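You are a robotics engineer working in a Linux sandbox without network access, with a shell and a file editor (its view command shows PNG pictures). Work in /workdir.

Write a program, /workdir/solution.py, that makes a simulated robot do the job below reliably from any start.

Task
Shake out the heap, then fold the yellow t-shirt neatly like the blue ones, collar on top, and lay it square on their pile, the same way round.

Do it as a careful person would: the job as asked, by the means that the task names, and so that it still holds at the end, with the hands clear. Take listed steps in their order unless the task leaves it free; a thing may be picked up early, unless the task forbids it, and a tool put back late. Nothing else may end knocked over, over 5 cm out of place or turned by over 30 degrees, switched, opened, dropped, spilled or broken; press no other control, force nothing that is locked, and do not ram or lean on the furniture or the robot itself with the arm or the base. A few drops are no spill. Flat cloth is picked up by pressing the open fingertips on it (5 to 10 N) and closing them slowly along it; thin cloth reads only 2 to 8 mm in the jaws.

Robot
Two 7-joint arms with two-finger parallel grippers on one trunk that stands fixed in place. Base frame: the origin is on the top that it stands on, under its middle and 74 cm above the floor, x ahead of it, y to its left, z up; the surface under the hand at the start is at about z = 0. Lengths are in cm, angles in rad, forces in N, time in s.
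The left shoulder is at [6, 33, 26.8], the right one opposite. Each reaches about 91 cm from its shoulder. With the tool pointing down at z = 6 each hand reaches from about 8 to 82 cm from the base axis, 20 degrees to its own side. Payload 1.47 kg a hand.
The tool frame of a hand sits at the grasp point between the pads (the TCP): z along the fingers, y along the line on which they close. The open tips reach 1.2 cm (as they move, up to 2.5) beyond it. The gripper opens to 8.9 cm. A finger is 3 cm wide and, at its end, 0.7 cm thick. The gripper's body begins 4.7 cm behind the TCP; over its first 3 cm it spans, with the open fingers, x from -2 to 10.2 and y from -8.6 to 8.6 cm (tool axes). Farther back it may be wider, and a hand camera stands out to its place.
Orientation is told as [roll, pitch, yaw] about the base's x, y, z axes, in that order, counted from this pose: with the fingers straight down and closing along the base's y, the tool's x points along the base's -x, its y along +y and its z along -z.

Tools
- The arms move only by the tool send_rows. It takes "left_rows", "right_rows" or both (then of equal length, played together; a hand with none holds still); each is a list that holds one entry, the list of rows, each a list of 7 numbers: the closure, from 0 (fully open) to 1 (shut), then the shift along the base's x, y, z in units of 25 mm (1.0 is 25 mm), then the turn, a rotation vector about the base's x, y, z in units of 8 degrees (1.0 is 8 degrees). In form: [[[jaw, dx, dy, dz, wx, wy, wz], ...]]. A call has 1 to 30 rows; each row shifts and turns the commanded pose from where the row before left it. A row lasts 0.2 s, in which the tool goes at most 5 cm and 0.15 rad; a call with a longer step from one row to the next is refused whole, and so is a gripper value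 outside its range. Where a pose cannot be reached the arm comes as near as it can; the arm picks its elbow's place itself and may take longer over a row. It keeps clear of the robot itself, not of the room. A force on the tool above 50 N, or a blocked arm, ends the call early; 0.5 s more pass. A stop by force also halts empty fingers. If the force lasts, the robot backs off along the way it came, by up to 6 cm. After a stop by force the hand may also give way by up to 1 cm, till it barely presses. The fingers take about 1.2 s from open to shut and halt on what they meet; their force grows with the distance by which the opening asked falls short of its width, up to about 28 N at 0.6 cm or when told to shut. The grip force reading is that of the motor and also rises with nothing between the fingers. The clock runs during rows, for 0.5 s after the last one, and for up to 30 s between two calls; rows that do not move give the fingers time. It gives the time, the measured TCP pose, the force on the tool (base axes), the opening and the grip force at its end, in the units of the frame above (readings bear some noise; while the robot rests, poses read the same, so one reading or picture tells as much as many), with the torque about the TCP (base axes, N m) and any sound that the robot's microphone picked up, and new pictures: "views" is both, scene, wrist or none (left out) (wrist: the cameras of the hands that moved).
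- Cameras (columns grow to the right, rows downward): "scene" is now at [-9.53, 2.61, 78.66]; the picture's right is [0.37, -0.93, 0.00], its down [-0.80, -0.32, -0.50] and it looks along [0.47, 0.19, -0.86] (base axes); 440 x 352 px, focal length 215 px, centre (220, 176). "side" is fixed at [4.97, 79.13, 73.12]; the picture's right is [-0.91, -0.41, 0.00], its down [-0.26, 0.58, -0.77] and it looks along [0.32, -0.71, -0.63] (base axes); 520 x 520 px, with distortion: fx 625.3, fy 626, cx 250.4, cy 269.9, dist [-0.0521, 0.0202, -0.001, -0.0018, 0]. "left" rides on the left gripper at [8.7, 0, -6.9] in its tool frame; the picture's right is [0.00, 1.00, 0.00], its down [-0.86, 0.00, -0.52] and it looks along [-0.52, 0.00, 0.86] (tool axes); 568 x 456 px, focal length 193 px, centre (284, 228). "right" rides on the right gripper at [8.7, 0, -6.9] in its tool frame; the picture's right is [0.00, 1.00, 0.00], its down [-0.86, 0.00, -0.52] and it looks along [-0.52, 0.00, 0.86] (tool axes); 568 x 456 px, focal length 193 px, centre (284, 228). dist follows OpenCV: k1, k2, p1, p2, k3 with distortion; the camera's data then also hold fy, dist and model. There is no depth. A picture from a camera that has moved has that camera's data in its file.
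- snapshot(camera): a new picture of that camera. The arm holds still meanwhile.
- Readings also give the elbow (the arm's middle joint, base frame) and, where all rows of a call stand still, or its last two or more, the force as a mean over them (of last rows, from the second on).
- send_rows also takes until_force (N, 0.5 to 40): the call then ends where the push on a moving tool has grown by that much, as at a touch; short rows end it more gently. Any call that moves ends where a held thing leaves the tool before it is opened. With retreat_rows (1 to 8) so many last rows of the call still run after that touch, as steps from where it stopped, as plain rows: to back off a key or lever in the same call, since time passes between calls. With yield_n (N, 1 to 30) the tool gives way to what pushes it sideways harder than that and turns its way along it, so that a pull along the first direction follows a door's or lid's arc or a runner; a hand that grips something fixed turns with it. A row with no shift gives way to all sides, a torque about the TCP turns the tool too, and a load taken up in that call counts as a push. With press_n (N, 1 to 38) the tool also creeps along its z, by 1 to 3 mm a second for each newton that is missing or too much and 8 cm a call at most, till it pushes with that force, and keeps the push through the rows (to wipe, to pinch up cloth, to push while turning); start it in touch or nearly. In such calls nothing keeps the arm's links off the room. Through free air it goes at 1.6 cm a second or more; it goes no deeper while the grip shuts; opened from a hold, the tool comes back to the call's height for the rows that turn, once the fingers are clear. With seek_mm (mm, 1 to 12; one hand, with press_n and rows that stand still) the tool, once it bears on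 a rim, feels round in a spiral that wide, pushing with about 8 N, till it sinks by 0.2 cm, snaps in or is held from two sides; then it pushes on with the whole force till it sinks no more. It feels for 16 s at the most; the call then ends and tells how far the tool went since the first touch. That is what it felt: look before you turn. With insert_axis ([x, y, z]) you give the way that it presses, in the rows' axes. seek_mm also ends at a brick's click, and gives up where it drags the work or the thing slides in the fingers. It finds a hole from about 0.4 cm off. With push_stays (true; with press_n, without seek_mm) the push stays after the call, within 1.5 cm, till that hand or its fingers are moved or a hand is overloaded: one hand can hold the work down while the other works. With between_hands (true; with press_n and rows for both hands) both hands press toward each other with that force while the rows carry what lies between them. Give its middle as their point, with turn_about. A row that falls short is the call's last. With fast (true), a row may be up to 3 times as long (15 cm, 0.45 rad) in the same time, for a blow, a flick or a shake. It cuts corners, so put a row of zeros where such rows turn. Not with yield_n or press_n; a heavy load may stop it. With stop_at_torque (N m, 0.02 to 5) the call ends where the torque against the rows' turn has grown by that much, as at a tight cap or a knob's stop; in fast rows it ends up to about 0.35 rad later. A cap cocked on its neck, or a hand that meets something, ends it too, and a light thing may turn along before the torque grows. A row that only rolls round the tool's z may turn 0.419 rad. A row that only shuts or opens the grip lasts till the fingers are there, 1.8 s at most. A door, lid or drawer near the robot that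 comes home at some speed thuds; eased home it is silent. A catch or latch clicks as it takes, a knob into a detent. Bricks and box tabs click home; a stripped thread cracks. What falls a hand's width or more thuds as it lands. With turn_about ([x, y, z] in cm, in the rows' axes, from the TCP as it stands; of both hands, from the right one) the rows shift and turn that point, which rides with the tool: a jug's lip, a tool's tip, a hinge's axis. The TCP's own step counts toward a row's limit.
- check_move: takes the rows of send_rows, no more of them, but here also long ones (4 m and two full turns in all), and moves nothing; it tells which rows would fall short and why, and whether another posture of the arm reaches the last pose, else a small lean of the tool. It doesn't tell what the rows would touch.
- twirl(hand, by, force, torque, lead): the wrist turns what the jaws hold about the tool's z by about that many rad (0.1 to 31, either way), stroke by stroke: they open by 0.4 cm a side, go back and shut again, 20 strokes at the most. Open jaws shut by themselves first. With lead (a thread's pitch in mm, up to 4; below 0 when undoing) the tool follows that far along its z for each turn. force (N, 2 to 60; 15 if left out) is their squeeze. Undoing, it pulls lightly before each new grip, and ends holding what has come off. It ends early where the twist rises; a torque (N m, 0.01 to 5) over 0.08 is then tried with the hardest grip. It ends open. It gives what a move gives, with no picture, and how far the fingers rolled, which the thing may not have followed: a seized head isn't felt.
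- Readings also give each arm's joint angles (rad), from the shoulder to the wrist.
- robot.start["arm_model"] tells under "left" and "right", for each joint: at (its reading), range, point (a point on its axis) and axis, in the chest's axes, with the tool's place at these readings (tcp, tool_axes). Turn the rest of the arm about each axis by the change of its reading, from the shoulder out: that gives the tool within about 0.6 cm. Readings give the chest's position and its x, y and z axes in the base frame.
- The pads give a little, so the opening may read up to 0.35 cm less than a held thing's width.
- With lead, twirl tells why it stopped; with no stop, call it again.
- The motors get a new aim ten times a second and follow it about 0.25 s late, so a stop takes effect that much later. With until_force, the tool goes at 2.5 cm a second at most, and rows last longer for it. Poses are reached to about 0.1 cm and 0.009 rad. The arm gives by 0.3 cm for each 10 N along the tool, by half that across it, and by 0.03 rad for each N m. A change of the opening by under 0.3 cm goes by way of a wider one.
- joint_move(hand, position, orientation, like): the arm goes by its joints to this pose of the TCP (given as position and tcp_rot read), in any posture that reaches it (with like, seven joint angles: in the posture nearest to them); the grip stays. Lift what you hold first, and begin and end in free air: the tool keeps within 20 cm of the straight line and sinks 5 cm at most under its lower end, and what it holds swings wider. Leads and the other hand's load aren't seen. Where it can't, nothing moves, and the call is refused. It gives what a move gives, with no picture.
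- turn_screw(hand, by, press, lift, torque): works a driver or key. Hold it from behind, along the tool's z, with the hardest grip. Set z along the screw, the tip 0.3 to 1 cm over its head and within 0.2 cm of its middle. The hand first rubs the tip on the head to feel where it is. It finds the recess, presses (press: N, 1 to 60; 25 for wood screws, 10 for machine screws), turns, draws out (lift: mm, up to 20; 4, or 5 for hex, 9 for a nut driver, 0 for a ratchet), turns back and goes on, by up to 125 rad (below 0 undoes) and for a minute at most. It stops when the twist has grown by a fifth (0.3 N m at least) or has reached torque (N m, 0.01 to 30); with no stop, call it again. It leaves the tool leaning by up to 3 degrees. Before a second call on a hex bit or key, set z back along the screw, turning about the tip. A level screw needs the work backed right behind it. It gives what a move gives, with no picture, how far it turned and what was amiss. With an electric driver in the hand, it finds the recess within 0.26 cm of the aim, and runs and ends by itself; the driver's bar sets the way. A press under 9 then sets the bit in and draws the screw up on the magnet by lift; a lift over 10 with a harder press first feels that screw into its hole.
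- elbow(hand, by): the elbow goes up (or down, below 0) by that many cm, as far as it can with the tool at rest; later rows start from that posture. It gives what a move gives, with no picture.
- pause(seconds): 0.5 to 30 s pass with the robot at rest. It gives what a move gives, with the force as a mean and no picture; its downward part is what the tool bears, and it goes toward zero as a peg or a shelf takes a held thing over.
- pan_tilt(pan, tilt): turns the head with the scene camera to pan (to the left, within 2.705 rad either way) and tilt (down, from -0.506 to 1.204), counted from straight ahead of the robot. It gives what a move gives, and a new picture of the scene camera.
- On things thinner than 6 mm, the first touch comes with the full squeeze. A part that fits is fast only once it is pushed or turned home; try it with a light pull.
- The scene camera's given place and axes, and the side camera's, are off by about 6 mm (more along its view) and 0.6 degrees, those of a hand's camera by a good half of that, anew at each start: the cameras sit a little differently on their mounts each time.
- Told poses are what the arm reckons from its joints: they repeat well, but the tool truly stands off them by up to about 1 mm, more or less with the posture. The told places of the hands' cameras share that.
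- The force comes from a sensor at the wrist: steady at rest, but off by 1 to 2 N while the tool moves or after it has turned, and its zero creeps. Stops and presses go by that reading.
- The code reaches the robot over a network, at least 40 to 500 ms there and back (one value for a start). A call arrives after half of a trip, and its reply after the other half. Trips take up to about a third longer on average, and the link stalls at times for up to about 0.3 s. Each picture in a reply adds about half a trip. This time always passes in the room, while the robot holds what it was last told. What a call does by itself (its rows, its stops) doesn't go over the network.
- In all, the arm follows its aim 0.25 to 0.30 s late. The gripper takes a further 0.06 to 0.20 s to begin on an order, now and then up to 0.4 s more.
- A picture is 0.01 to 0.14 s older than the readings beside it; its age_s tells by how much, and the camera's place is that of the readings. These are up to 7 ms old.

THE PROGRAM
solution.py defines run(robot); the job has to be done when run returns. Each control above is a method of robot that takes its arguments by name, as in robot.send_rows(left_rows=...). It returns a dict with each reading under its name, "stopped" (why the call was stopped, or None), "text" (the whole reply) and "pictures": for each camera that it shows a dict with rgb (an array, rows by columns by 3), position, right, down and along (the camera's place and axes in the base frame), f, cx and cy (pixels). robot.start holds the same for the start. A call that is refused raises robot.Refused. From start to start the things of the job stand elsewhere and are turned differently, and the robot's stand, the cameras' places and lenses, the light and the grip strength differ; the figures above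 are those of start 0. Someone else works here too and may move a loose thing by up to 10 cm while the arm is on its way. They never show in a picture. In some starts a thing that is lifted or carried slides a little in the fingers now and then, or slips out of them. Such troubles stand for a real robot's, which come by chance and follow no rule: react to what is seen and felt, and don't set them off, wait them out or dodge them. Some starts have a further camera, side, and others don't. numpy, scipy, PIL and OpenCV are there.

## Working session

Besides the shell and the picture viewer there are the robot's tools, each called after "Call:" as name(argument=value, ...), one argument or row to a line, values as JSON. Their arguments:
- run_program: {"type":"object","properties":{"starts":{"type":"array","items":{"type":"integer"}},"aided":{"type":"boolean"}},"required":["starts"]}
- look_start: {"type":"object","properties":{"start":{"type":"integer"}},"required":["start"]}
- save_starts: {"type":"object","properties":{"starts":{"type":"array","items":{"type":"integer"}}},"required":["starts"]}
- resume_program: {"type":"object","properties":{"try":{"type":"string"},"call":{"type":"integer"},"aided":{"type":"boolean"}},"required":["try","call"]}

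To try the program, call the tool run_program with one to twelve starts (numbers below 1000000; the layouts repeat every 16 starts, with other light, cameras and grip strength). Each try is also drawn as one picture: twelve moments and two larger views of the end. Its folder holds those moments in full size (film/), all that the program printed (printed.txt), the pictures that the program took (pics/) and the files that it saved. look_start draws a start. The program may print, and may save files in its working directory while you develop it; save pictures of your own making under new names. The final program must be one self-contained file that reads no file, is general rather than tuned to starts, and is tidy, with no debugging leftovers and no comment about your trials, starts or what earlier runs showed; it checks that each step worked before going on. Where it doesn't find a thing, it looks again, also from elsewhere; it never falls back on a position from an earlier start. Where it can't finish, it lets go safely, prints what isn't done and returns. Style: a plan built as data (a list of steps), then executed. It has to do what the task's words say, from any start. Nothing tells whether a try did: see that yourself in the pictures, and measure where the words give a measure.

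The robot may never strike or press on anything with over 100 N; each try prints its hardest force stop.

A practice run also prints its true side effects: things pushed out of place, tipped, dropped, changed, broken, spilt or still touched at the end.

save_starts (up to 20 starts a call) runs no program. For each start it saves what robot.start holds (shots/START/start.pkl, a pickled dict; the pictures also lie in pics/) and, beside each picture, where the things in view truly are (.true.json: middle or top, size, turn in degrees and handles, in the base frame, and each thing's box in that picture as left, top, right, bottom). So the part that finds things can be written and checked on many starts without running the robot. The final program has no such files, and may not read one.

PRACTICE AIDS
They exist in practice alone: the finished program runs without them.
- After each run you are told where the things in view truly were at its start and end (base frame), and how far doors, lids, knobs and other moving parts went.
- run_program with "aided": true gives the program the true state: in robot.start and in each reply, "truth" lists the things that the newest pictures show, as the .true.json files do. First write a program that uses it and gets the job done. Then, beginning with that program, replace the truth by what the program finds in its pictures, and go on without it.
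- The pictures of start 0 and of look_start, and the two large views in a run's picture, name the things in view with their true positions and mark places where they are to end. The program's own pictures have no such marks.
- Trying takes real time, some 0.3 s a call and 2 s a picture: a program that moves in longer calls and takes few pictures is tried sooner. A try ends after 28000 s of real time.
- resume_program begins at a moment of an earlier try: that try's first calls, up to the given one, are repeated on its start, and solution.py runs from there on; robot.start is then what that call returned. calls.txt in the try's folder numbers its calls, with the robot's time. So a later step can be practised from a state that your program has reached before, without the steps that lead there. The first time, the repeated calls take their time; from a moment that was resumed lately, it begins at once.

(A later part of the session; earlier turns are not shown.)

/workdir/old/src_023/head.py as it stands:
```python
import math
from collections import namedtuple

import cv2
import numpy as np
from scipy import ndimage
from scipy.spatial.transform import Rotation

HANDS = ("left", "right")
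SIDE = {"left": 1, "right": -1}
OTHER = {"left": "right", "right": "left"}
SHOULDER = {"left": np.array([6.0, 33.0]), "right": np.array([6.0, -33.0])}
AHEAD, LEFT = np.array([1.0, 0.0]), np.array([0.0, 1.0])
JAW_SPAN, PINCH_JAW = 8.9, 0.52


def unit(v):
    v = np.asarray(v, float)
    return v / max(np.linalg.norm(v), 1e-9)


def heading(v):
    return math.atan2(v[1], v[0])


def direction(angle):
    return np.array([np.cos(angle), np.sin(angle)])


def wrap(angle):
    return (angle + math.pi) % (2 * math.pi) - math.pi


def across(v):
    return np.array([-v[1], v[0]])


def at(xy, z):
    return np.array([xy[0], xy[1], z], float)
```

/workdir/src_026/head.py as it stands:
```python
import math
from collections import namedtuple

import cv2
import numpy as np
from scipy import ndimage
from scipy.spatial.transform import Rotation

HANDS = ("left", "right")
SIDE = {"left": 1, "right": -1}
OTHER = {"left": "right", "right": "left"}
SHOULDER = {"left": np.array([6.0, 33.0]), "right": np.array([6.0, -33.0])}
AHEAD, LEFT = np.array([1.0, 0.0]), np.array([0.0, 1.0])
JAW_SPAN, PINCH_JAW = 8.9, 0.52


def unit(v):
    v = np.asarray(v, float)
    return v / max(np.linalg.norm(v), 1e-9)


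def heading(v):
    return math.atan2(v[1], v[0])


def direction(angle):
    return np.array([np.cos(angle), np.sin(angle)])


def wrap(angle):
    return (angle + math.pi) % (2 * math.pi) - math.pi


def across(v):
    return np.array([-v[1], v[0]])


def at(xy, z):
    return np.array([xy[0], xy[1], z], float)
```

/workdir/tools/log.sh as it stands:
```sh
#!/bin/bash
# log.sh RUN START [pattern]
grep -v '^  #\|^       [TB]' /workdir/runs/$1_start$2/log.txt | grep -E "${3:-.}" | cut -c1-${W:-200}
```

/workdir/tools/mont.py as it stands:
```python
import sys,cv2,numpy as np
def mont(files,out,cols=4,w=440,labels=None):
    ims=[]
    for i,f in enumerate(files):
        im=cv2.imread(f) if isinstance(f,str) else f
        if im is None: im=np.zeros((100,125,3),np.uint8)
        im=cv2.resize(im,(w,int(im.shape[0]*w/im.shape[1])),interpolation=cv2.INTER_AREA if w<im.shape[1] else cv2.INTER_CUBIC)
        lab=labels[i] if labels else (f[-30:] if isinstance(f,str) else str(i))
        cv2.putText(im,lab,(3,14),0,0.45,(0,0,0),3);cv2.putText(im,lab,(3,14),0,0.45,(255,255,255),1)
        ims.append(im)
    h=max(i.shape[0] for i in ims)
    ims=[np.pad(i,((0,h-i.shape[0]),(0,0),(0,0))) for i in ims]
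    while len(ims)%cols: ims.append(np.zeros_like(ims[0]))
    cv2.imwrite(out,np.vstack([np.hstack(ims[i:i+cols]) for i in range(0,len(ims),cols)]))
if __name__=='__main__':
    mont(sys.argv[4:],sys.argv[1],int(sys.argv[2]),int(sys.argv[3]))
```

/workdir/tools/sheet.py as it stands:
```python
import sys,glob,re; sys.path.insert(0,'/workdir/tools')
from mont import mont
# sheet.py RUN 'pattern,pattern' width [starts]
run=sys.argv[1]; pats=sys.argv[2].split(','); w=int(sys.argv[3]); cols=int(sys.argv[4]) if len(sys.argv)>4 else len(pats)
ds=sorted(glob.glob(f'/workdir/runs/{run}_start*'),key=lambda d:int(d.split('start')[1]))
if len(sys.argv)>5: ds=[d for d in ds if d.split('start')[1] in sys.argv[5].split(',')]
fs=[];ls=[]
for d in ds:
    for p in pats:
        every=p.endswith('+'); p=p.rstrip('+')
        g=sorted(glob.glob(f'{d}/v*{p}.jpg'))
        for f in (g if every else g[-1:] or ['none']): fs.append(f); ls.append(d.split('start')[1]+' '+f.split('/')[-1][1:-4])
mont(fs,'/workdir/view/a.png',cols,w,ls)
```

View /workdir/view/a.png

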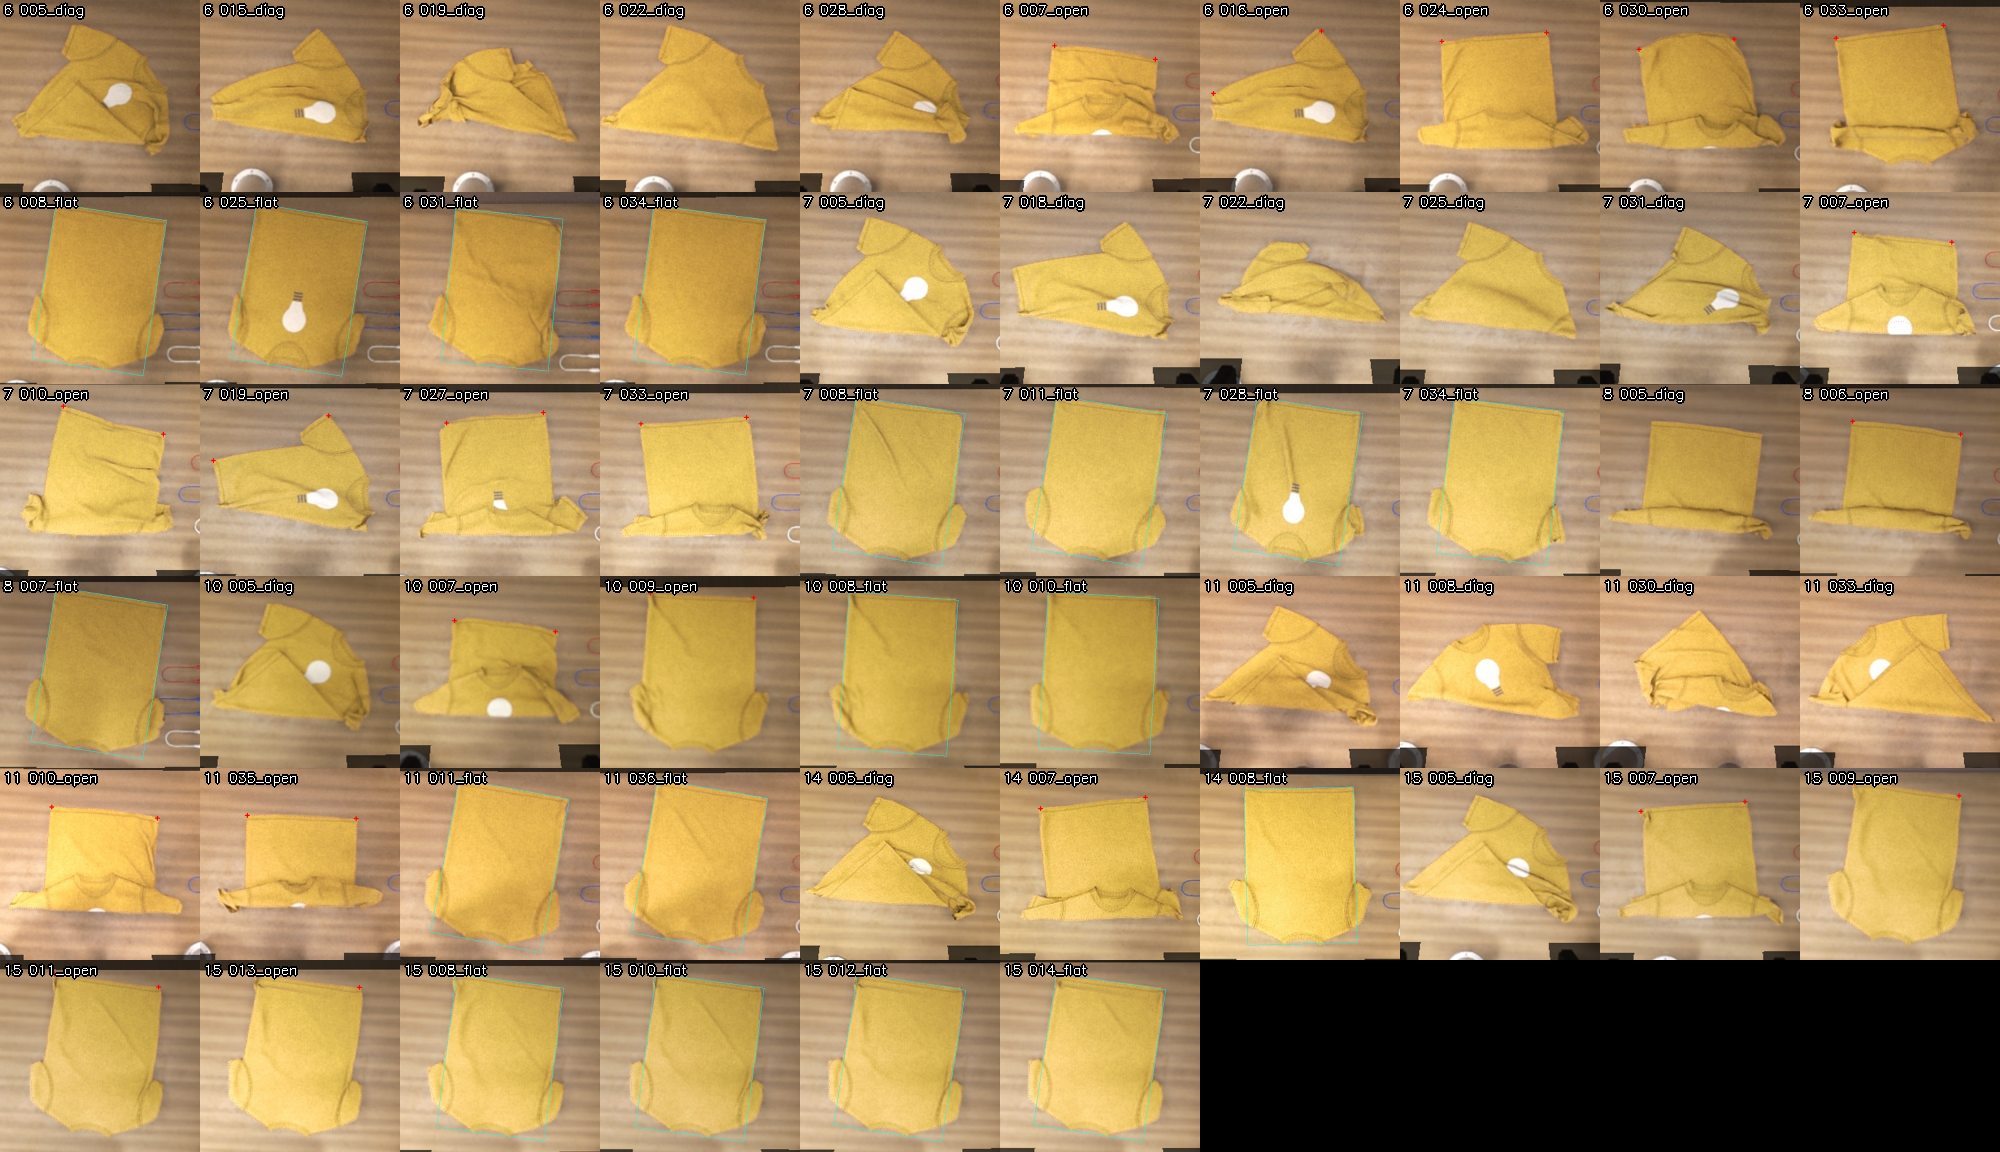

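```bash
cd /workdir && python3 tools/sheet.py 027 'side+' 200 10 0,1,2,5,6,7,8,9,10,14,15 2>/dev/null; for s in 0 1 2 5 6 7 8 9 10 11 14 15; do echo == $s; W=230 tools/log.sh 027 $s '^side|^flap|JUDGE side' | sed "s/'[^']*': //g" | cut -c1-150 | awk '!(/^side/ && prev ~ /^JUDGE/) {print} {prev=$0}' | head -11; done
```

```text
== 0
side -1 <44.6 30.1 -7.9deg 49.7x35.9> 16.6 21.6 21.1 18.1 18.0 18.0 17.9 17.9 18.1 | 16.9 22.0 21.6 18.6 18.2 18.1 17.9 17.9 18.0
flap -1 [-12.4  19.8  10.9   0. ] right -0.11
flap -1 [22.6 15.5  9.5  0.2] left -2.97
side -1 <44.7 29.8 -7.7deg 49.7x35.9> 16.9 22.0 21.1 18.2 18.2 17.9 17.9 17.8 18.0 | 10.9 11.1 10.9 10.8 10.8 10.4 10.4 10.0 9.8
JUDGE side 0 {0.29, 0.33}
flap 1 [-12.4  19.5  10.9   0. ] left -0.12
side 1 <44.7 29.8 -7.7deg 49.7x35.9> 9.9 10.3 10.5 10.5 10.7 11.1 12.4 14.8 17.0 | 10.9 10.9 10.7 10.8 10.8 10.4 10.4 10.0 9.8
flap 1 [19.4 14.8  9.5  2.2] left 2.77
side 1 <44.7 29.8 -7.9deg 49.7x35.9> 9.9 10.4 10.5 10.5 10.5 10.5 10.2 10.3 10.1 | 10.9 11.1 10.7 10.9 10.8 10.5 10.4 10.1 9.7
JUDGE side 0 {-0.07, 0.25}
== 1
side -1 <42.5 11.2 2.5deg 48.7x34.3> 14.9 19.9 20.7 19.2 17.3 17.3 17.3 17.4 16.9 | 17.2 20.6 18.8 16.6 16.8 17.0 17.0 17.2 17.9
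flap -1 [-12.2  17.8  10.9   0. ] right 0.05
flap -1 [21.3 15.3  9.5  1.1] left -3.1
side -1 <42.9 11.2 3.3deg 48.7x34.3> 14.9 20.4 20.9 18.6 17.3 17.3 17.5 17.2 16.9 | 10.3 10.1 10.1 10.0 9.8 9.5 9.3 9.1 8.6
JUDGE side 0 {-0.21, 0.72}
flap 1 [-12.2  18.1  10.9   0. ] left 0.04
side 1 <42.9 11.1 3.7deg 48.7x34.3> 10.2 10.3 10.3 10.6 11.1 11.5 12.2 14.8 16.8 | 10.2 10.0 10.0 9.9 9.7 9.6 9.4 9.2 8.5
flap 1 [20.7 14.5  9.5  1.6] left -2.96
side 1 <43.1 11.1 3.6deg 48.7x34.3> 10.1 10.3 10.5 10.7 10.9 10.8 10.7 10.9 10.3 | 10.2 10.0 10.1 9.9 9.7 9.5 9.3 9.2 8.7
JUDGE side 0 {0.18, 0.21}
== 2
side -1 <40.0 5.6 -8.8deg 48.8x34.6> 13.6 20.9 20.0 18.2 17.2 17.3 17.3 17.4 17.4 | 17.8 21.4 22.3 20.1 17.2 17.2 17.2 17.3 17.6
flap -1 [-12.2  19.4  10.9   0. ] right -0.13
flap -1 [22.3 15.2  9.5  0.1] left -3.33
side -1 <40.2 5.6 -9.1deg 48.8x34.6> 14.1 20.7 20.0 18.0 17.1 17.2 17.2 17.3 17.4 | 11.3 11.4 11.2 11.2 11.0 10.8 10.5 10.1 10.0
JUDGE side 0 {0.58, 0.24}
flap 1 [-12.2  18.5  10.9   0. ] left -0.13
flap 1 [21.1 14.9  9.5  1.3] right 3.27
side 1 <40.9 5.9 -9.5deg 48.8x34.6> 10.1 9.7 9.2 8.9 8.7 8.4 7.8 8.0 8.1 | 11.0 11.2 11.2 11.2 11.1 10.8 10.5 10.1 9.9
JUDGE side 0 {-0.51, 1.07}
== 5
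side -1 <39.9 5.6 -7.3deg 47.9x33.6> 13.9 20.1 19.4 18.5 17.4 17.1 16.9 16.6 15.9 | 16.4 19.6 19.7 18.1 17.4 17.0 16.9 16.7 16.3
flap -1 [-12.   17.3  10.6   0. ] right -0.12
flap -1 [22.3 13.2  9.2 -0.4] left -3.3
side -1 <40.0 5.6 -7.1deg 47.9x33.6> 14.0 20.1 19.5 18.6 17.7 17.1 16.9 16.6 15.9 | 10.5 10.7 10.3 10.4 10.6 10.4 10.3 9.7 9.3
JUDGE side 0 {0.3, 0.39}
flap 1 [-12.   18.2  10.6   0. ] left -0.16
flap 1 [22.2 13.7  9.2 -0.3] right 3.33
side 1 <40.2 6.2 -7.8deg 47.9x33.6> 9.1 8.7 8.7 8.8 8.5 7.7 6.3 6.6 6.5 | 10.7 10.8 10.6 10.6 10.7 10.7 10.3 9.7 9.2
JUDGE side 0 {-1.01, 1.45}
== 6
side -1 <40.0 7.5 -8.7deg 49.0x35.0> 16.0 20.3 20.0 18.5 17.8 17.8 17.6 17.4 17.5 | 16.4 20.9 21.5 18.2 17.9 17.8 17.5 17.3 17.5
flap -1 [-12.3  19.1  10.9   0. ] right -0.16
flap -1 [22.4 14.9  9.5  0.1] left -3.31
side -1 <40.1 7.4 -8.6deg 49.0x35.0> 16.4 20.1 20.1 18.4 17.9 17.7 17.6 17.5 17.5 | 10.8 11.0 10.7 10.7 10.7 10.4 10.2 9.6 9.3
JUDGE side 0 {0.22, 0.49}
flap 1 [-12.3  18.1  10.9   0. ] left -0.16
flap 1 [22.4 14.7  9.5  0.1] right 3.42
side 1 <40.3 7.7 -8.9deg 49.0x35.0> 10.4 9.6 9.0 8.7 8.3 7.5 6.7 6.9 7.2 | 10.9 10.9 10.8 11.0 10.8 10.4 10.2 9.6 9.0
JUDGE side 0 {-0.36, 1.44}
flap -1 [-12.2  19.   10.9   0. ] right -0.1
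flap -1 [22.2 15.4  9.5  0.2] left -3.24
== 7
side -1 <41.7 3.6 -10.0deg 48.4x34.9> 16.3 20.5 21.3 17.2 17.1 17.3 17.4 17.5 17.6 | 15.9 21.2 22.6 19.9 18.0 17.8 17.5 16.9 16.5
flap -1 [-12.1  19.9  10.9   0. ] right -0.15
flap -1 [23.  13.9  9.5 -0.8] left -0.25
side -1 <41.8 3.6 -9.7deg 48.4x34.9> 16.5 20.6 21.4 17.2 17.1 17.4 17.3 17.4 17.5 | 11.0 11.4 11.3 11.4 11.4 11.2 11.1 10.8 10.4
JUDGE side 0 {0.62, 0.09}
flap 1 [-12.1  19.   10.9   0. ] left -0.16
flap 1 [21.6 15.   9.5  0.6] right 3.3
side 1 <42.0 3.8 -10.5deg 48.4x34.9> 10.9 9.8 9.2 8.4 8.4 7.7 7.4 7.6 7.5 | 10.9 11.3 11.4 11.5 11.5 11.1 11.0 10.5 10.1
JUDGE side 0 {-0.05, 1.22}
flap -1 [-12.1  19.   10.9   0. ] right -0.12
flap -1 [21.3 14.6  9.5  1. ] left -0.18
== 8
side -1 <44.9 31.8 -9.2deg 48.9x35.3> 16.3 20.9 21.0 18.0 17.6 17.6 17.5 17.6 17.9 | 16.9 21.4 21.6 18.3 17.9 17.6 17.5 17.5 17.7
flap -1 [-12.2  20.   10.7   0. ] right -0.17
flap -1 [22.1 14.5  9.3  0.3] left -3.02
side -1 <45.1 31.8 -8.9deg 48.9x35.3> 16.2 21.0 21.1 18.0 17.6 17.6 17.5 17.5 17.8 | 11.4 11.2 10.9 10.8 10.8 10.5 9.9 9.4 8.8
JUDGE side 0 {0.63, 0.6}
flap 1 [-12.2  18.9  10.7   0. ] left -0.18
side 1 <45.0 31.8 -8.8deg 48.9x35.3> 9.6 9.9 10.0 10.0 10.3 10.6 12.4 15.5 17.2 | 11.2 11.1 10.9 10.8 10.8 10.4 10.0 9.4 8.9
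flap 1 [18.8 15.2  9.3  2.2] left 2.81
side 1 <45.0 31.7 -9.0deg 48.9x35.3> 9.4 9.9 10.0 10.1 10.3 10.1 10.1 9.5 9.3 | 11.4 11.2 11.0 10.9 10.7 10.4 9.9 9.3 9.0
JUDGE side 0 {-0.2, 0.42}
== 9
side -1 <41.1 9.2 -2.2deg 48.9x35.1> 14.8 20.2 19.2 18.1 17.6 17.5 17.5 17.4 17.4 | 17.5 20.5 21.1 17.9 17.7 17.5 17.6 17.6 17.9
flap -1 [-13.4  18.6  10.8   0. ] right -0.04
flap -1 [20.8 15.2  9.4  1.6] left -3.17
side -1 <41.9 9.2 -0.2deg 48.9x35.1> 15.0 20.5 19.3 18.0 17.5 17.5 17.6 17.3 17.6 | 10.3 10.3 10.0 10.0 10.0 10.0 9.7 9.4 9.4
JUDGE side 0 {-0.23, 0.42}
flap 1 [-12.2  18.1  10.8   0. ] left -0.01
side 1 <42.0 9.2 0.0deg 48.9x35.1> 9.6 9.8 9.8 9.8 10.1 10.1 12.3 15.1 17.1 | 10.2 9.9 9.9 10.2 10.2 9.9 9.7 9.4 9.4
flap 1 [19.  14.9  9.4  2.2] left -3.01
side 1 <42.0 9.2 0.0deg 48.9x35.1> 9.6 9.8 9.8 9.8 10.1 10.1 10.1 10.1 9.1 | 10.2 9.9 9.9 10.2 10.2 9.9 9.7 9.4 9.4
JUDGE side 0 {-0.38, 0.54}
== 10
side -1 <44.3 8.8 -3.5deg 48.9x34.7> 15.8 19.8 20.4 18.9 17.3 17.3 17.1 17.2 17.5 | 17.0 21.0 21.9 21.4 17.8 17.8 17.4 16.9 16.6
flap -1 [-12.2  19.2  10.8   0. ] right -0.07
flap -1 [22.5 13.7  9.4 -0.1] left -3.2
side -1 <44.4 8.9 -3.7deg 48.9x34.7> 15.9 19.7 20.3 17.9 17.2 17.3 17.1 17.2 17.3 | 10.9 11.1 10.8 10.7 10.6 10.5 10.5 10.4 9.8
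JUDGE side 0 {0.3, 0.3}
flap 1 [-12.2  17.8  10.8   0. ] left -0.05
side 1 <44.5 8.9 -3.9deg 48.9x34.7> 9.3 9.4 9.5 9.6 9.7 10.5 12.6 15.5 16.8 | 10.8 11.0 10.9 10.8 10.7 10.6 10.5 10.4 9.8
flap 1 [19.1 14.4  9.4  2.2] left -3.04
side 1 <44.5 8.9 -3.9deg 48.9x34.7> 9.3 9.4 9.5 9.6 9.9 10.0 9.9 9.5 9.6 | 10.8 11.0 10.9 10.8 10.7 10.8 10.5 10.4 9.8
JUDGE side 0 {-0.45, 0.48}
== 11
side -1 <38.1 -2.7 -10.7deg 48.7x34.9> 16.7 21.2 21.6 17.7 17.5 17.5 17.4 17.4 17.6 | 16.7 21.2 20.7 18.5 17.7 17.8 17.5 17.3 16.7
flap -1 [-12.2  18.8  10.8   0. ] right -0.2
flap -1 [22.  14.7  9.4  0.4] left -3.44
side -1 <38.1 -3.4 -10.1deg 48.7x34.9> 16.3 21.3 22.2 17.6 17.5 17.5 17.4 17.3 17.4 | 16.7 20.5 20.1 18.4 17.9 17.7 17.2 16.8 15.6
flap -1 [-12.2  18.   10.8   0. ] right -0.13
flap -1 [22.1 13.7  9.4  0.2] left -3.43
side -1 <38.3 -3.6 -9.6deg 48.7x34.9> 16.9 21.3 22.4 17.5 17.5 17.4 17.4 17.3 17.3 | 10.1 10.3 10.2 10.3 10.2 10.1 10.0 9.7 9.3
JUDGE side 0 {-0.24, 0.48}
flap 1 [-12.2  19.7  10.8   0. ] left -0.2
flap 1 [21.4 14.8  9.4  0.9] right 2.95
side 1 <38.6 -3.3 -10.6deg 48.7x34.9> 10.4 10.4 10.1 10.2 10.2 10.3 10.1 9.9 10.0 | 10.0 10.3 10.1 10.4 10.3 10.0 9.8 9.6 8.9
== 14
side -1 <45.5 13.0 1.2deg 48.7x34.3> 14.4 19.3 20.9 21.8 17.5 17.3 17.2 17.1 17.0 | 16.9 20.0 21.6 16.9 17.1 16.9 17.0 17.1 17.2
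flap -1 [-12.2  18.6  10.8   0. ] right 0.02
flap -1 [21.9 14.4  9.4  0.5] left -3.13
side -1 <45.5 13.0 1.2deg 48.7x34.3> 14.4 19.8 21.2 22.1 17.5 17.3 17.2 17.1 17.0 | 16.6 19.7 21.6 16.9 17.1 16.9 17.0 17.1 17.2
flap -1 [-12.2  18.6  10.8   0. ] right 0.02
flap -1 [22.1 14.4  9.4  0.2] left -3.13
side -1 <45.7 13.0 1.1deg 48.7x34.3> 14.6 19.8 21.2 22.1 17.5 17.4 17.3 17.2 17.1 | 10.2 10.0 9.8 9.7 9.6 9.4 9.5 9.1 8.7
JUDGE side 0 {-0.37, 0.69}
flap 1 [-12.2  18.3  10.8   0. ] left 0.0
side 1 <45.6 13.0 1.2deg 48.7x34.3> 10.9 10.8 10.7 10.8 11.0 11.3 12.2 14.6 16.5 | 9.9 10.0 9.6 9.7 9.6 9.7 9.5 9.1 8.8
flap 1 [21.6 14.8  9.4  0.8] left -2.93
== 15
side -1 <44.3 30.2 -8.5deg 48.0x34.5> 15.2 20.0 20.7 21.4 17.4 17.4 17.3 17.1 17.2 | 16.9 21.1 21.1 17.8 17.2 17.3 17.3 17.1 16.8
flap -1 [-12.   18.9  10.7   0. ] right -0.18
flap -1 [21.9 13.7  9.3  0.1] left -3.03
side -1 <44.4 30.1 -8.8deg 48.0x34.5> 15.1 20.0 20.8 21.2 17.4 17.4 17.3 17.0 17.1 | 10.2 10.2 10.2 9.9 9.9 9.9 9.6 9.1 8.5
JUDGE side 0 {-0.22, 0.71}
flap 1 [-12.   18.3  10.7   0. ] left -0.15
side 1 <44.5 30.2 -9.0deg 48.0x34.5> 9.6 9.6 9.5 9.5 10.1 10.4 12.9 15.8 17.5 | 10.2 10.1 10.1 10.0 10.0 10.0 9.7 9.1 8.6
flap 1 [18.7 15.3  9.3  2.2] left 2.78
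side 1 <44.5 30.2 -9.0deg 48.0x34.5> 9.4 9.6 9.6 9.8 10.2 10.4 10.4 9.7 9.5 | 10.2 10.1 10.1 10.0 10.0 10.0 9.7 9.1 8.6
JUDGE side 0 {-0.01, 0.38}
```

View /workdir/view/a.png

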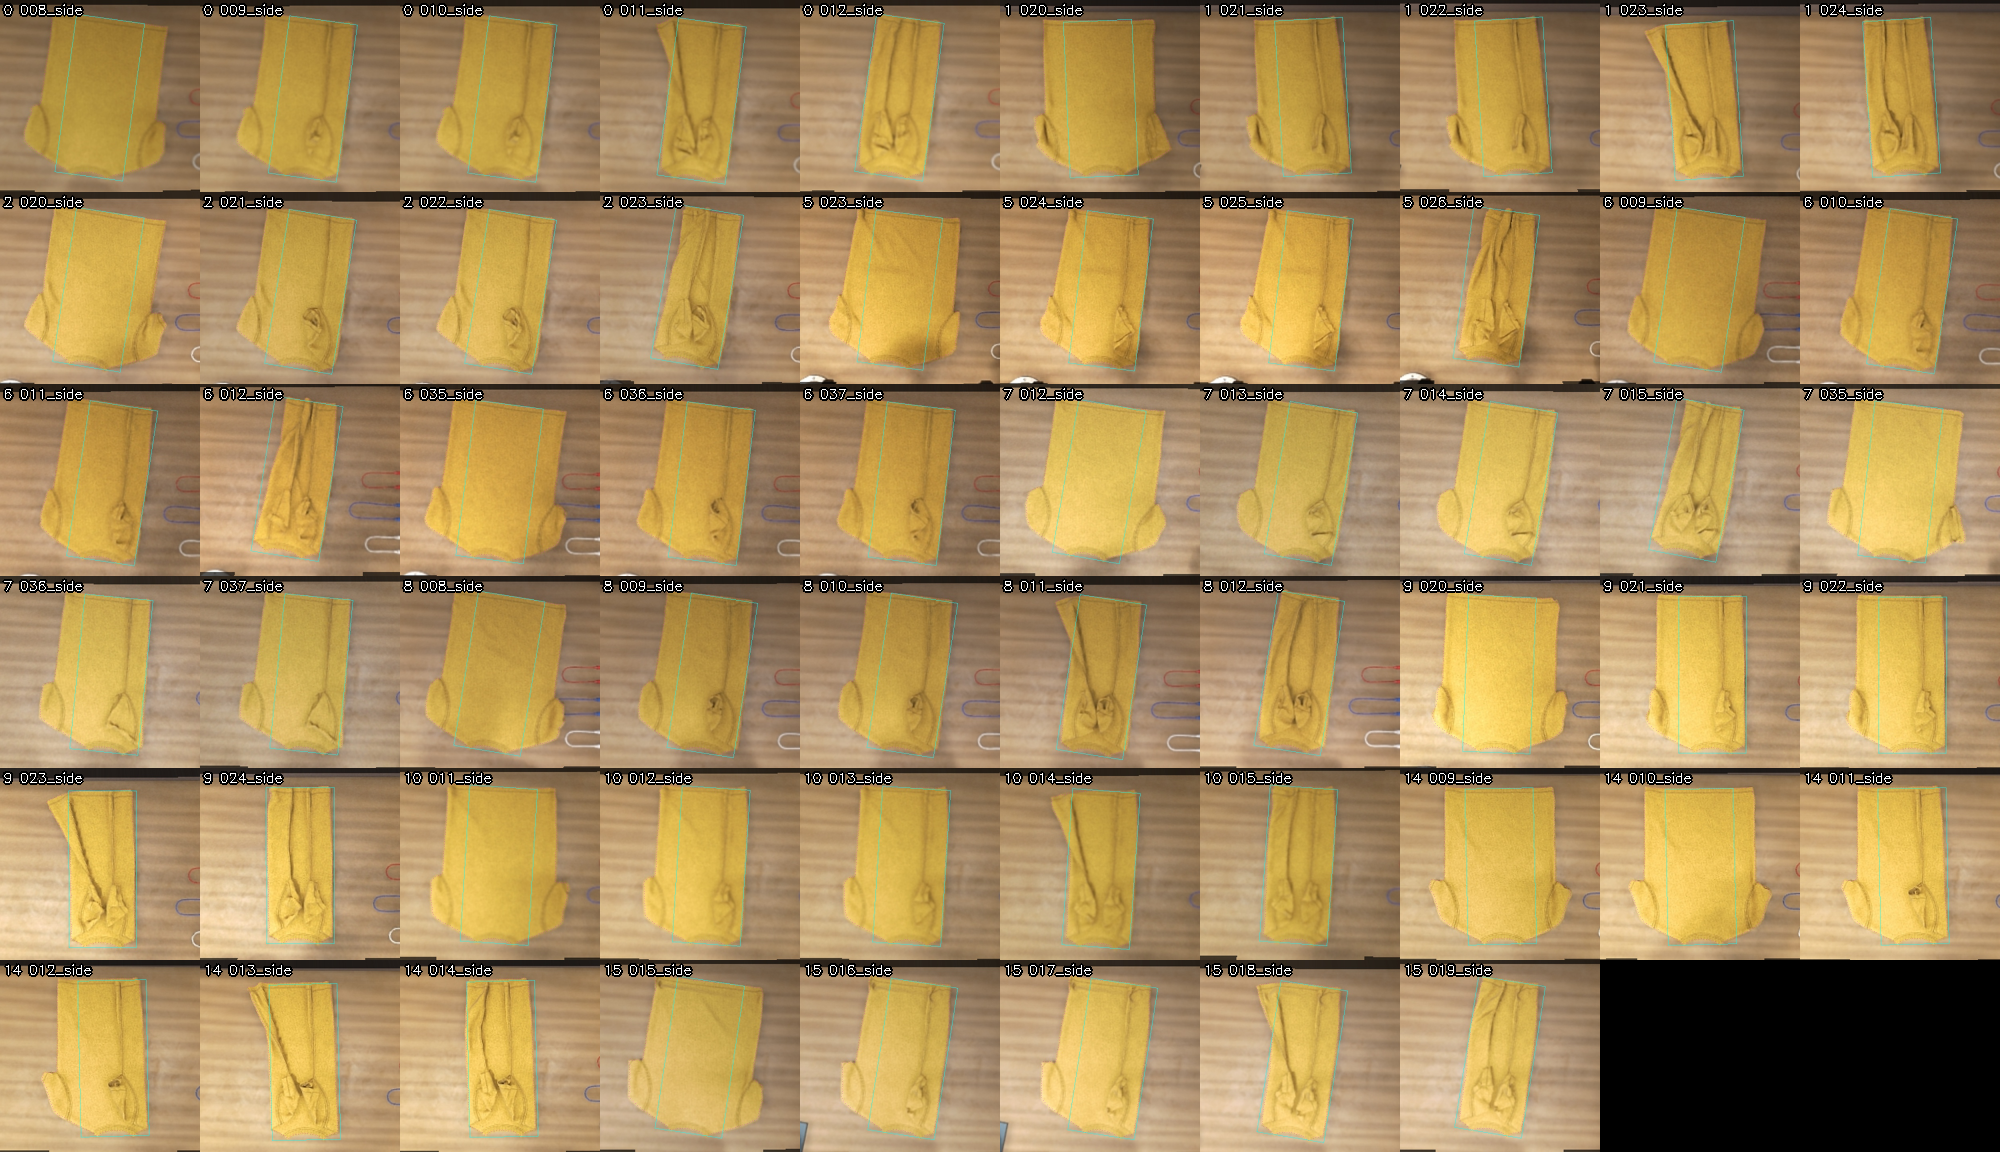

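```bash
cd /workdir && ls && wc -l src/*.py && cat src/head.py src/arms.py
```

```text
__pycache__
old
pics
runs
shots
solution.py
src
src_026
start0
tools
view
  248 src/arms.py
   77 src/dev.py
  295 src/fold.py
   41 src/head.py
  440 src/job.py
    1 src/known.py
  254 src/pics.py
   80 src/plan.py
   13 src/s1.py
    1 src/states.py
  156 src/table.py
    5 src/tail.py
    3 src/var.py
 1614 total
import math
from collections import Counter, namedtuple

import cv2
import numpy as np
from scipy import ndimage
from scipy.spatial.transform import Rotation

HANDS = ("left", "right")
SIDE = {"left": 1, "right": -1}
OTHER = {"left": "right", "right": "left"}
SHOULDER = {"left": np.array([6.0, 33.0]), "right": np.array([6.0, -33.0])}
AHEAD, LEFT = np.array([1.0, 0.0]), np.array([0.0, 1.0])
JAW_SPAN, PINCH_JAW = 8.9, 0.52


def unit(v):
    v = np.asarray(v, float)
    return v / max(np.linalg.norm(v), 1e-9)


def heading(v):
    return math.atan2(v[1], v[0])


def direction(angle):
    return np.array([np.cos(angle), np.sin(angle)])


def wrap(angle):
    return (angle + math.pi) % (2 * math.pi) - math.pi


def across(v):
    return np.array([-v[1], v[0]])


def at(xy, z):
    return np.array([xy[0], xy[1], z], float)


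# ---------------------------------------------------------------- arms

SHOULDER_Z, TIP, TIP_TO_WRIST, WRIST_OFFSET = 26.8, 2.5, 27.2, 7.6
WRIST_RANGE, ROLL_RANGE = (15.0, 62.0), 2.85
COLUMN_RADIUS, KNUCKLE_HEIGHT = 7.5, 7.5
LEANS = np.array(sorted(np.arange(-0.6, 1.3, 0.01), key=abs))


class Setback(Exception):
    """A step did not work. It may name the step from which to go on."""

    def __init__(self, reason, go_to=None):
        super().__init__(reason)
        self.go_to = go_to


def bearing(hand, xy):
    return heading(np.asarray(xy[:2]) - SHOULDER[hand])


def reach_lean(hand, p):
    """The least lean of the fingers, away from the shoulder, with which their tips reach p; None if none does."""
    out = np.linalg.norm(p[:2] - SHOULDER[hand]) - TIP_TO_WRIST * np.sin(LEANS) - WRIST_OFFSET * np.cos(LEANS)
    up = p[2] - SHOULDER_Z + TIP_TO_WRIST * np.cos(LEANS) - WRIST_OFFSET * np.sin(LEANS)
    span = np.hypot(out, up)
    fits = (span < WRIST_RANGE[1]) & (span > WRIST_RANGE[0]) & (out > 11.0)
    return float(LEANS[np.argmax(fits)]) if fits.any() else None


def wound(hand, xy, yaw):
    """The same heading, counted so that the wrist is within its range there."""
    return bearing(hand, xy) + wrap(yaw - bearing(hand, xy))


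def between(hand, xy, nearest, farthest):
    """The place nearest to xy whose distance from the arm's own column is within bounds."""
    away = np.asarray(xy) - SHOULDER[hand]
    return SHOULDER[hand] + unit(away) * np.clip(np.linalg.norm(away), nearest, farthest)


class Pose:
    """Where the shut fingertips are, the heading of the hand's camera side, the closure, and a nod toward that side."""

    def __init__(self, p, yaw, jaw, nod=0.0):
        self.p, self.yaw, self.jaw, self.nod = np.array(p, float), yaw, jaw, nod

    def but(self, **changes):
        return Pose(**{**vars(self), **changes})

    def toward(self, other, share):
        return Pose(*(a + share * (b - a) for a, b in zip(vars(self).values(), vars(other).values())))

    def girth(self, way):
        """How far the hand stands out from its fingertips in a level direction."""
        front, side = direction(self.yaw) @ way, abs(across(direction(self.yaw)) @ way)
        return max(5.7, 10.8 * front + 2.5 * side, (8.7 - 3.2 * self.jaw) * side + 2.0 * abs(front))


class Arms:
    """Keeps the commanded poses and turns waypoints into rows."""

    def __init__(self, robot):
        self.robot, self.reply = robot, robot.start
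        self.wall = math.inf
        self.pose, self.aim = {}, {}
        for hand in HANDS:
            self.adopt(hand, 1.0 if self.opening(hand) < 1.5 else max(1 - self.opening(hand) / JAW_SPAN, 0.0))

    def opening(self, hand):
        return self.reply[hand + "_opening"]

    def holds(self, hand):
        return self.pose[hand].jaw > 0.99 and self.opening(hand) > 0.1

    def push_back(self, hand):
        return self.reply[hand + "_contact_force"][2]

    def measured(self, hand):
        return np.array(self.reply[hand + "_position"], float), Rotation.from_euler("xyz", self.reply[hand + "_tcp_rot"])

    def adopt(self, hand, jaw):
        """Takes the measured pose as the commanded one."""
        place, turn = self.aim[hand] = self.measured(hand)
        fingers = turn.apply([0.0, 0.0, -1.0])
        tilt = unit(fingers[:2]) * math.atan2(np.linalg.norm(fingers[:2]), -fingers[2])
        yaw = (Rotation.from_rotvec([-tilt[1], tilt[0], 0.0]) * turn).as_rotvec()[2] + math.pi
        near = bearing(hand, place) + SIDE[hand] * self.reply[hand + "_joint angles"][6]
        self.pose[hand] = Pose(place + TIP * fingers, near + wrap(yaw - near), jaw)

    def tilt(self, hand, pose):
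        """Which way and how far the fingers lean, to reach and to keep the hand off the wall and the other arm's column."""
        lean = reach_lean(hand, pose.p)
        if lean is None:
            raise Setback(f"the {hand} hand cannot reach {pose.p.round()}")
        tilt = lean * direction(bearing(hand, pose.p)) + pose.nod * direction(pose.yaw)
        column = SHOULDER[OTHER[hand]] - pose.p[:2]
        toward, gap = unit(column), np.linalg.norm(column) - COLUMN_RADIUS
        for way, least in ((AHEAD, (pose.girth(AHEAD) + 1.0 + pose.p[0] - self.wall) / KNUCKLE_HEIGHT),
                           (toward, (pose.girth(toward) + 1.0 - gap) / KNUCKLE_HEIGHT), (toward, (11.5 - gap) / 18.0)):
            tilt = tilt + way * max(min(least, 0.8) - tilt @ way, 0.0)
        return tilt

    def tool(self, hand, pose):
        """The TCP's place and turn for a pose."""
        tilt, ahead = self.tilt(hand, pose), bearing(hand, pose.p)
        yaw = np.clip(pose.yaw, ahead - ROLL_RANGE, ahead + ROLL_RANGE)
        turn = Rotation.from_rotvec([tilt[1], -tilt[0], 0.0]) * Rotation.from_rotvec([0.0, 0.0, yaw - math.pi])
        return pose.p + turn.apply([0.0, 0.0, TIP]), turn

    def skimming(self, hand, pose):
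        """The pose raised by as much as its lean brings a fingertip's corner down."""
        tilt, front = self.tilt(hand, pose), direction(pose.yaw)
        dip = abs(tilt @ front) * 1.1 + abs(tilt @ across(front)) * (1 - pose.jaw) * JAW_SPAN / 2
        return pose.but(p=pose.p + [0.0, 0.0, dip])

    def best_yaw(self, hand, spot, closing, later=(), camera=None, strictness=1.0):
        """The yaw for a pinch at a spot: closing about along a heading, with both fingertips level, and such that
        the wrist can go on to the later (place, turn) pairs; the camera side is kept toward a heading if one is given."""
        def cost(yaw):
            total = strictness * (wrap(2 * (yaw + math.pi / 2 - closing)) / 0.9) ** 2
            total += (self.tilt(hand, Pose(at(spot, 0.0), yaw, PINCH_JAW)) @ across(direction(yaw)) / 0.14) ** 2
            for place, turn in [(at(spot, 0.0), 0.0), *later]:
                total += 8.0 * max(abs(yaw + turn - bearing(hand, place)) - ROLL_RANGE, 0.0)
                total += 4.0 * np.sum(self.tilt(hand, Pose(place, yaw + turn, PINCH_JAW)) ** 2)
            if camera is not None:
                total += 30.0 * (abs(wrap(yaw - camera)) > 1.2)
            return total + 0.05 * abs(yaw - bearing(hand, spot))
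        return min(bearing(hand, spot) + np.linspace(-ROLL_RANGE, ROLL_RANGE, 77), key=cost)

    def rows(self, path, hands, step, turn_step):
        """Cuts a path into rows: a list of {hand: (row, pose, aim)}."""
        poses, aims, rows = dict(self.pose), dict(self.aim), []
        for point in path:
            goal = {h: point.get(h, poses[h]) for h in hands}
            count = point.get("rows", 1)
            while True:
                part, last, excess = [], aims, 0.0
                for i in range(1, count + 1):
                    now = {h: poses[h].toward(goal[h], i / count) for h in hands}
                    tools = {h: self.blend(h, poses[h], aims[h], now[h], 1 - i / count) for h in hands}
                    entry = {}
                    for h in hands:
                        shift, turn = tools[h][0] - last[h][0], (tools[h][1] * last[h][1].inv()).as_rotvec()
                        excess = max(excess, np.linalg.norm(shift) / point.get("step", step),
                                     np.linalg.norm(turn) / turn_step)
                        row = [float(x) for x in (now[h].jaw, *(shift / 2.5), *(turn / math.radians(8)))]
                        entry[h] = (row, now[h], tools[h])
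                    part.append(entry)
                    last = tools
                if excess <= 1.0:
                    break
                if count > 400:
                    raise Setback("there is no smooth way for the arms")
                count = max(count + 1, int(count * min(excess, 8.0) * 0.9))
            rows += part
            poses, aims = {**poses, **goal}, {**aims, **last}
        return rows

    def blend(self, hand, start, aim, pose, share):
        """The tool for a pose, plus a share of the difference between the start's aim and the start, which so fades."""
        place, turn = self.tool(hand, start)
        tool = self.tool(hand, pose)
        rest = (aim[1] * turn.inv()).as_rotvec()
        return tool[0] + share * (aim[0] - place), Rotation.from_rotvec(share * rest) * tool[1]

    def follow(self, path, step=4.8, touching=False, views=None, **options):
        """Goes through waypoints, each {hand: Pose} with an optional "rows" or "step". False if until_force ended it."""
        hands = [h for h in HANDS if any(h in point for point in path)]
        rows = self.rows(path, hands, step, 0.44 if options.get("fast") else 0.147)
        for first in range(0, len(rows), 30):
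            part = rows[first:first + 30]
            shown = {"views": views} if views and first + 30 >= len(rows) else {}
            self.reply = self.robot.send_rows(**{h + "_rows": [[entry[h][0] for entry in part]] for h in hands},
                                              **options, **shown)
            trace_reply(self.reply)
            short = []
            for h in hands:
                _, self.pose[h], self.aim[h] = part[-1][h]
                place, turn = self.measured(h)
                miss = np.linalg.norm(place - self.aim[h][0]), (turn * self.aim[h][1].inv()).magnitude()
                if self.reply["stopped"] or miss[0] > (1.8 if touching else 0.7) or miss[1] > 0.08:
                    trace("off", h, np.round(miss, 2), self.pose[h].p.round(1), remarks(self.reply))
                    self.adopt(h, self.pose[h].jaw)
                    short += [h] if miss[0] > 2.5 or miss[1] > 0.25 else []
            if self.reply["stopped"] and "until_force" in options:
                return False
            if self.reply["stopped"] or short:
                raise Setback(self.reply["stopped"] or f"the {short[0]} arm fell short")
        return True

    def shifted(self, hands, by=(0, 0, 0), **changes):
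        return {h: self.pose[h].but(p=self.pose[h].p + by, **changes) for h in hands}

    def travel(self, goals, height=14.0):
        """Takes empty hands to their goals; an arm that falls short goes on once its elbow is up."""
        for last_try in (False, True):
            try:
                return self.follow(self.route(goals, height))
            except Setback:
                if last_try or self.reply["stopped"]:
                    raise
            finally:
                for hand in goals:
                    self.raise_elbow(hand)

    def route(self, goals, height):
        """Waypoints to some goals, no lower than a height on the way and round the arms' own columns."""
        path = [{}, {}, {}, dict(goals)]
        for hand, goal in goals.items():
            start = self.pose[hand]
            rise = path[0][hand] = start.but(p=at(start.p, max(start.p[2], height)))
            above = path[2][hand] = goal.but(p=at(goal.p, max(goal.p[2], height)))
            middle = rise.toward(above, 0.5)
            path[1][hand] = middle.but(p=at(between(hand, middle.p[:2], 26.0, math.inf), middle.p[2]))
        moves = [point for before, point in zip([self.pose] + path, path)
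                 if any(np.abs(point[h].p - before[h].p).max() > 0.01 for h in goals)]
        return moves or [goals]

    def raise_elbow(self, hand):
        """An elbow that has swung aside comes back up, where the joints have room either way."""
        shoulder, (place, turn) = at(SHOULDER[hand], SHOULDER_Z), self.measured(hand)
        arm = unit(place + turn.apply([0.0, 0.0, TIP_TO_WRIST - TIP]) - shoulder)
        elbow, up = (unit(np.cross(arm, v)) for v in (self.reply[hand + "_elbow"] - shoulder, [0.0, 0.0, 1.0]))
        if elbow @ up < math.cos(0.6):
            self.reply = self.robot.elbow(hand=hand, by=20.0)
            trace_reply(self.reply); trace("elbow", hand, round(math.acos(elbow @ up), 2))


class Bar:
    """Both hands as the ends of a level bar, with the cloth held between them."""

    def __init__(self, arms):
        left, right = (arms.pose[h].p for h in HANDS)
        self.middle, self.angle, self.width = (left + right) / 2, heading(left - right), np.linalg.norm((left - right)[:2])
        self.yaws = {h: arms.pose[h].yaw - self.angle for h in HANDS}

    def to(self, middle=None, angle=None, width=None):
        """Waypoints to a new place, heading and width; the bar is then taken to be there."""
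        old = np.array([*self.middle, self.angle, self.width])
        self.middle = self.middle if middle is None else np.array(middle, float)
        self.angle += 0.0 if angle is None else wrap(angle - self.angle)
        self.width = width or self.width
        new = np.array([*self.middle, self.angle, self.width])
        steps = np.linspace(old, new, 2 + int(abs(new[3] - old[3]) / 0.44))[1:]
        return [{h: Pose(step[:3] + SIDE[h] * step[4] / 2 * at(direction(step[3]), 0.0), step[3] + self.yaws[h], 1.0)
                 for h in HANDS} for step in steps]
```

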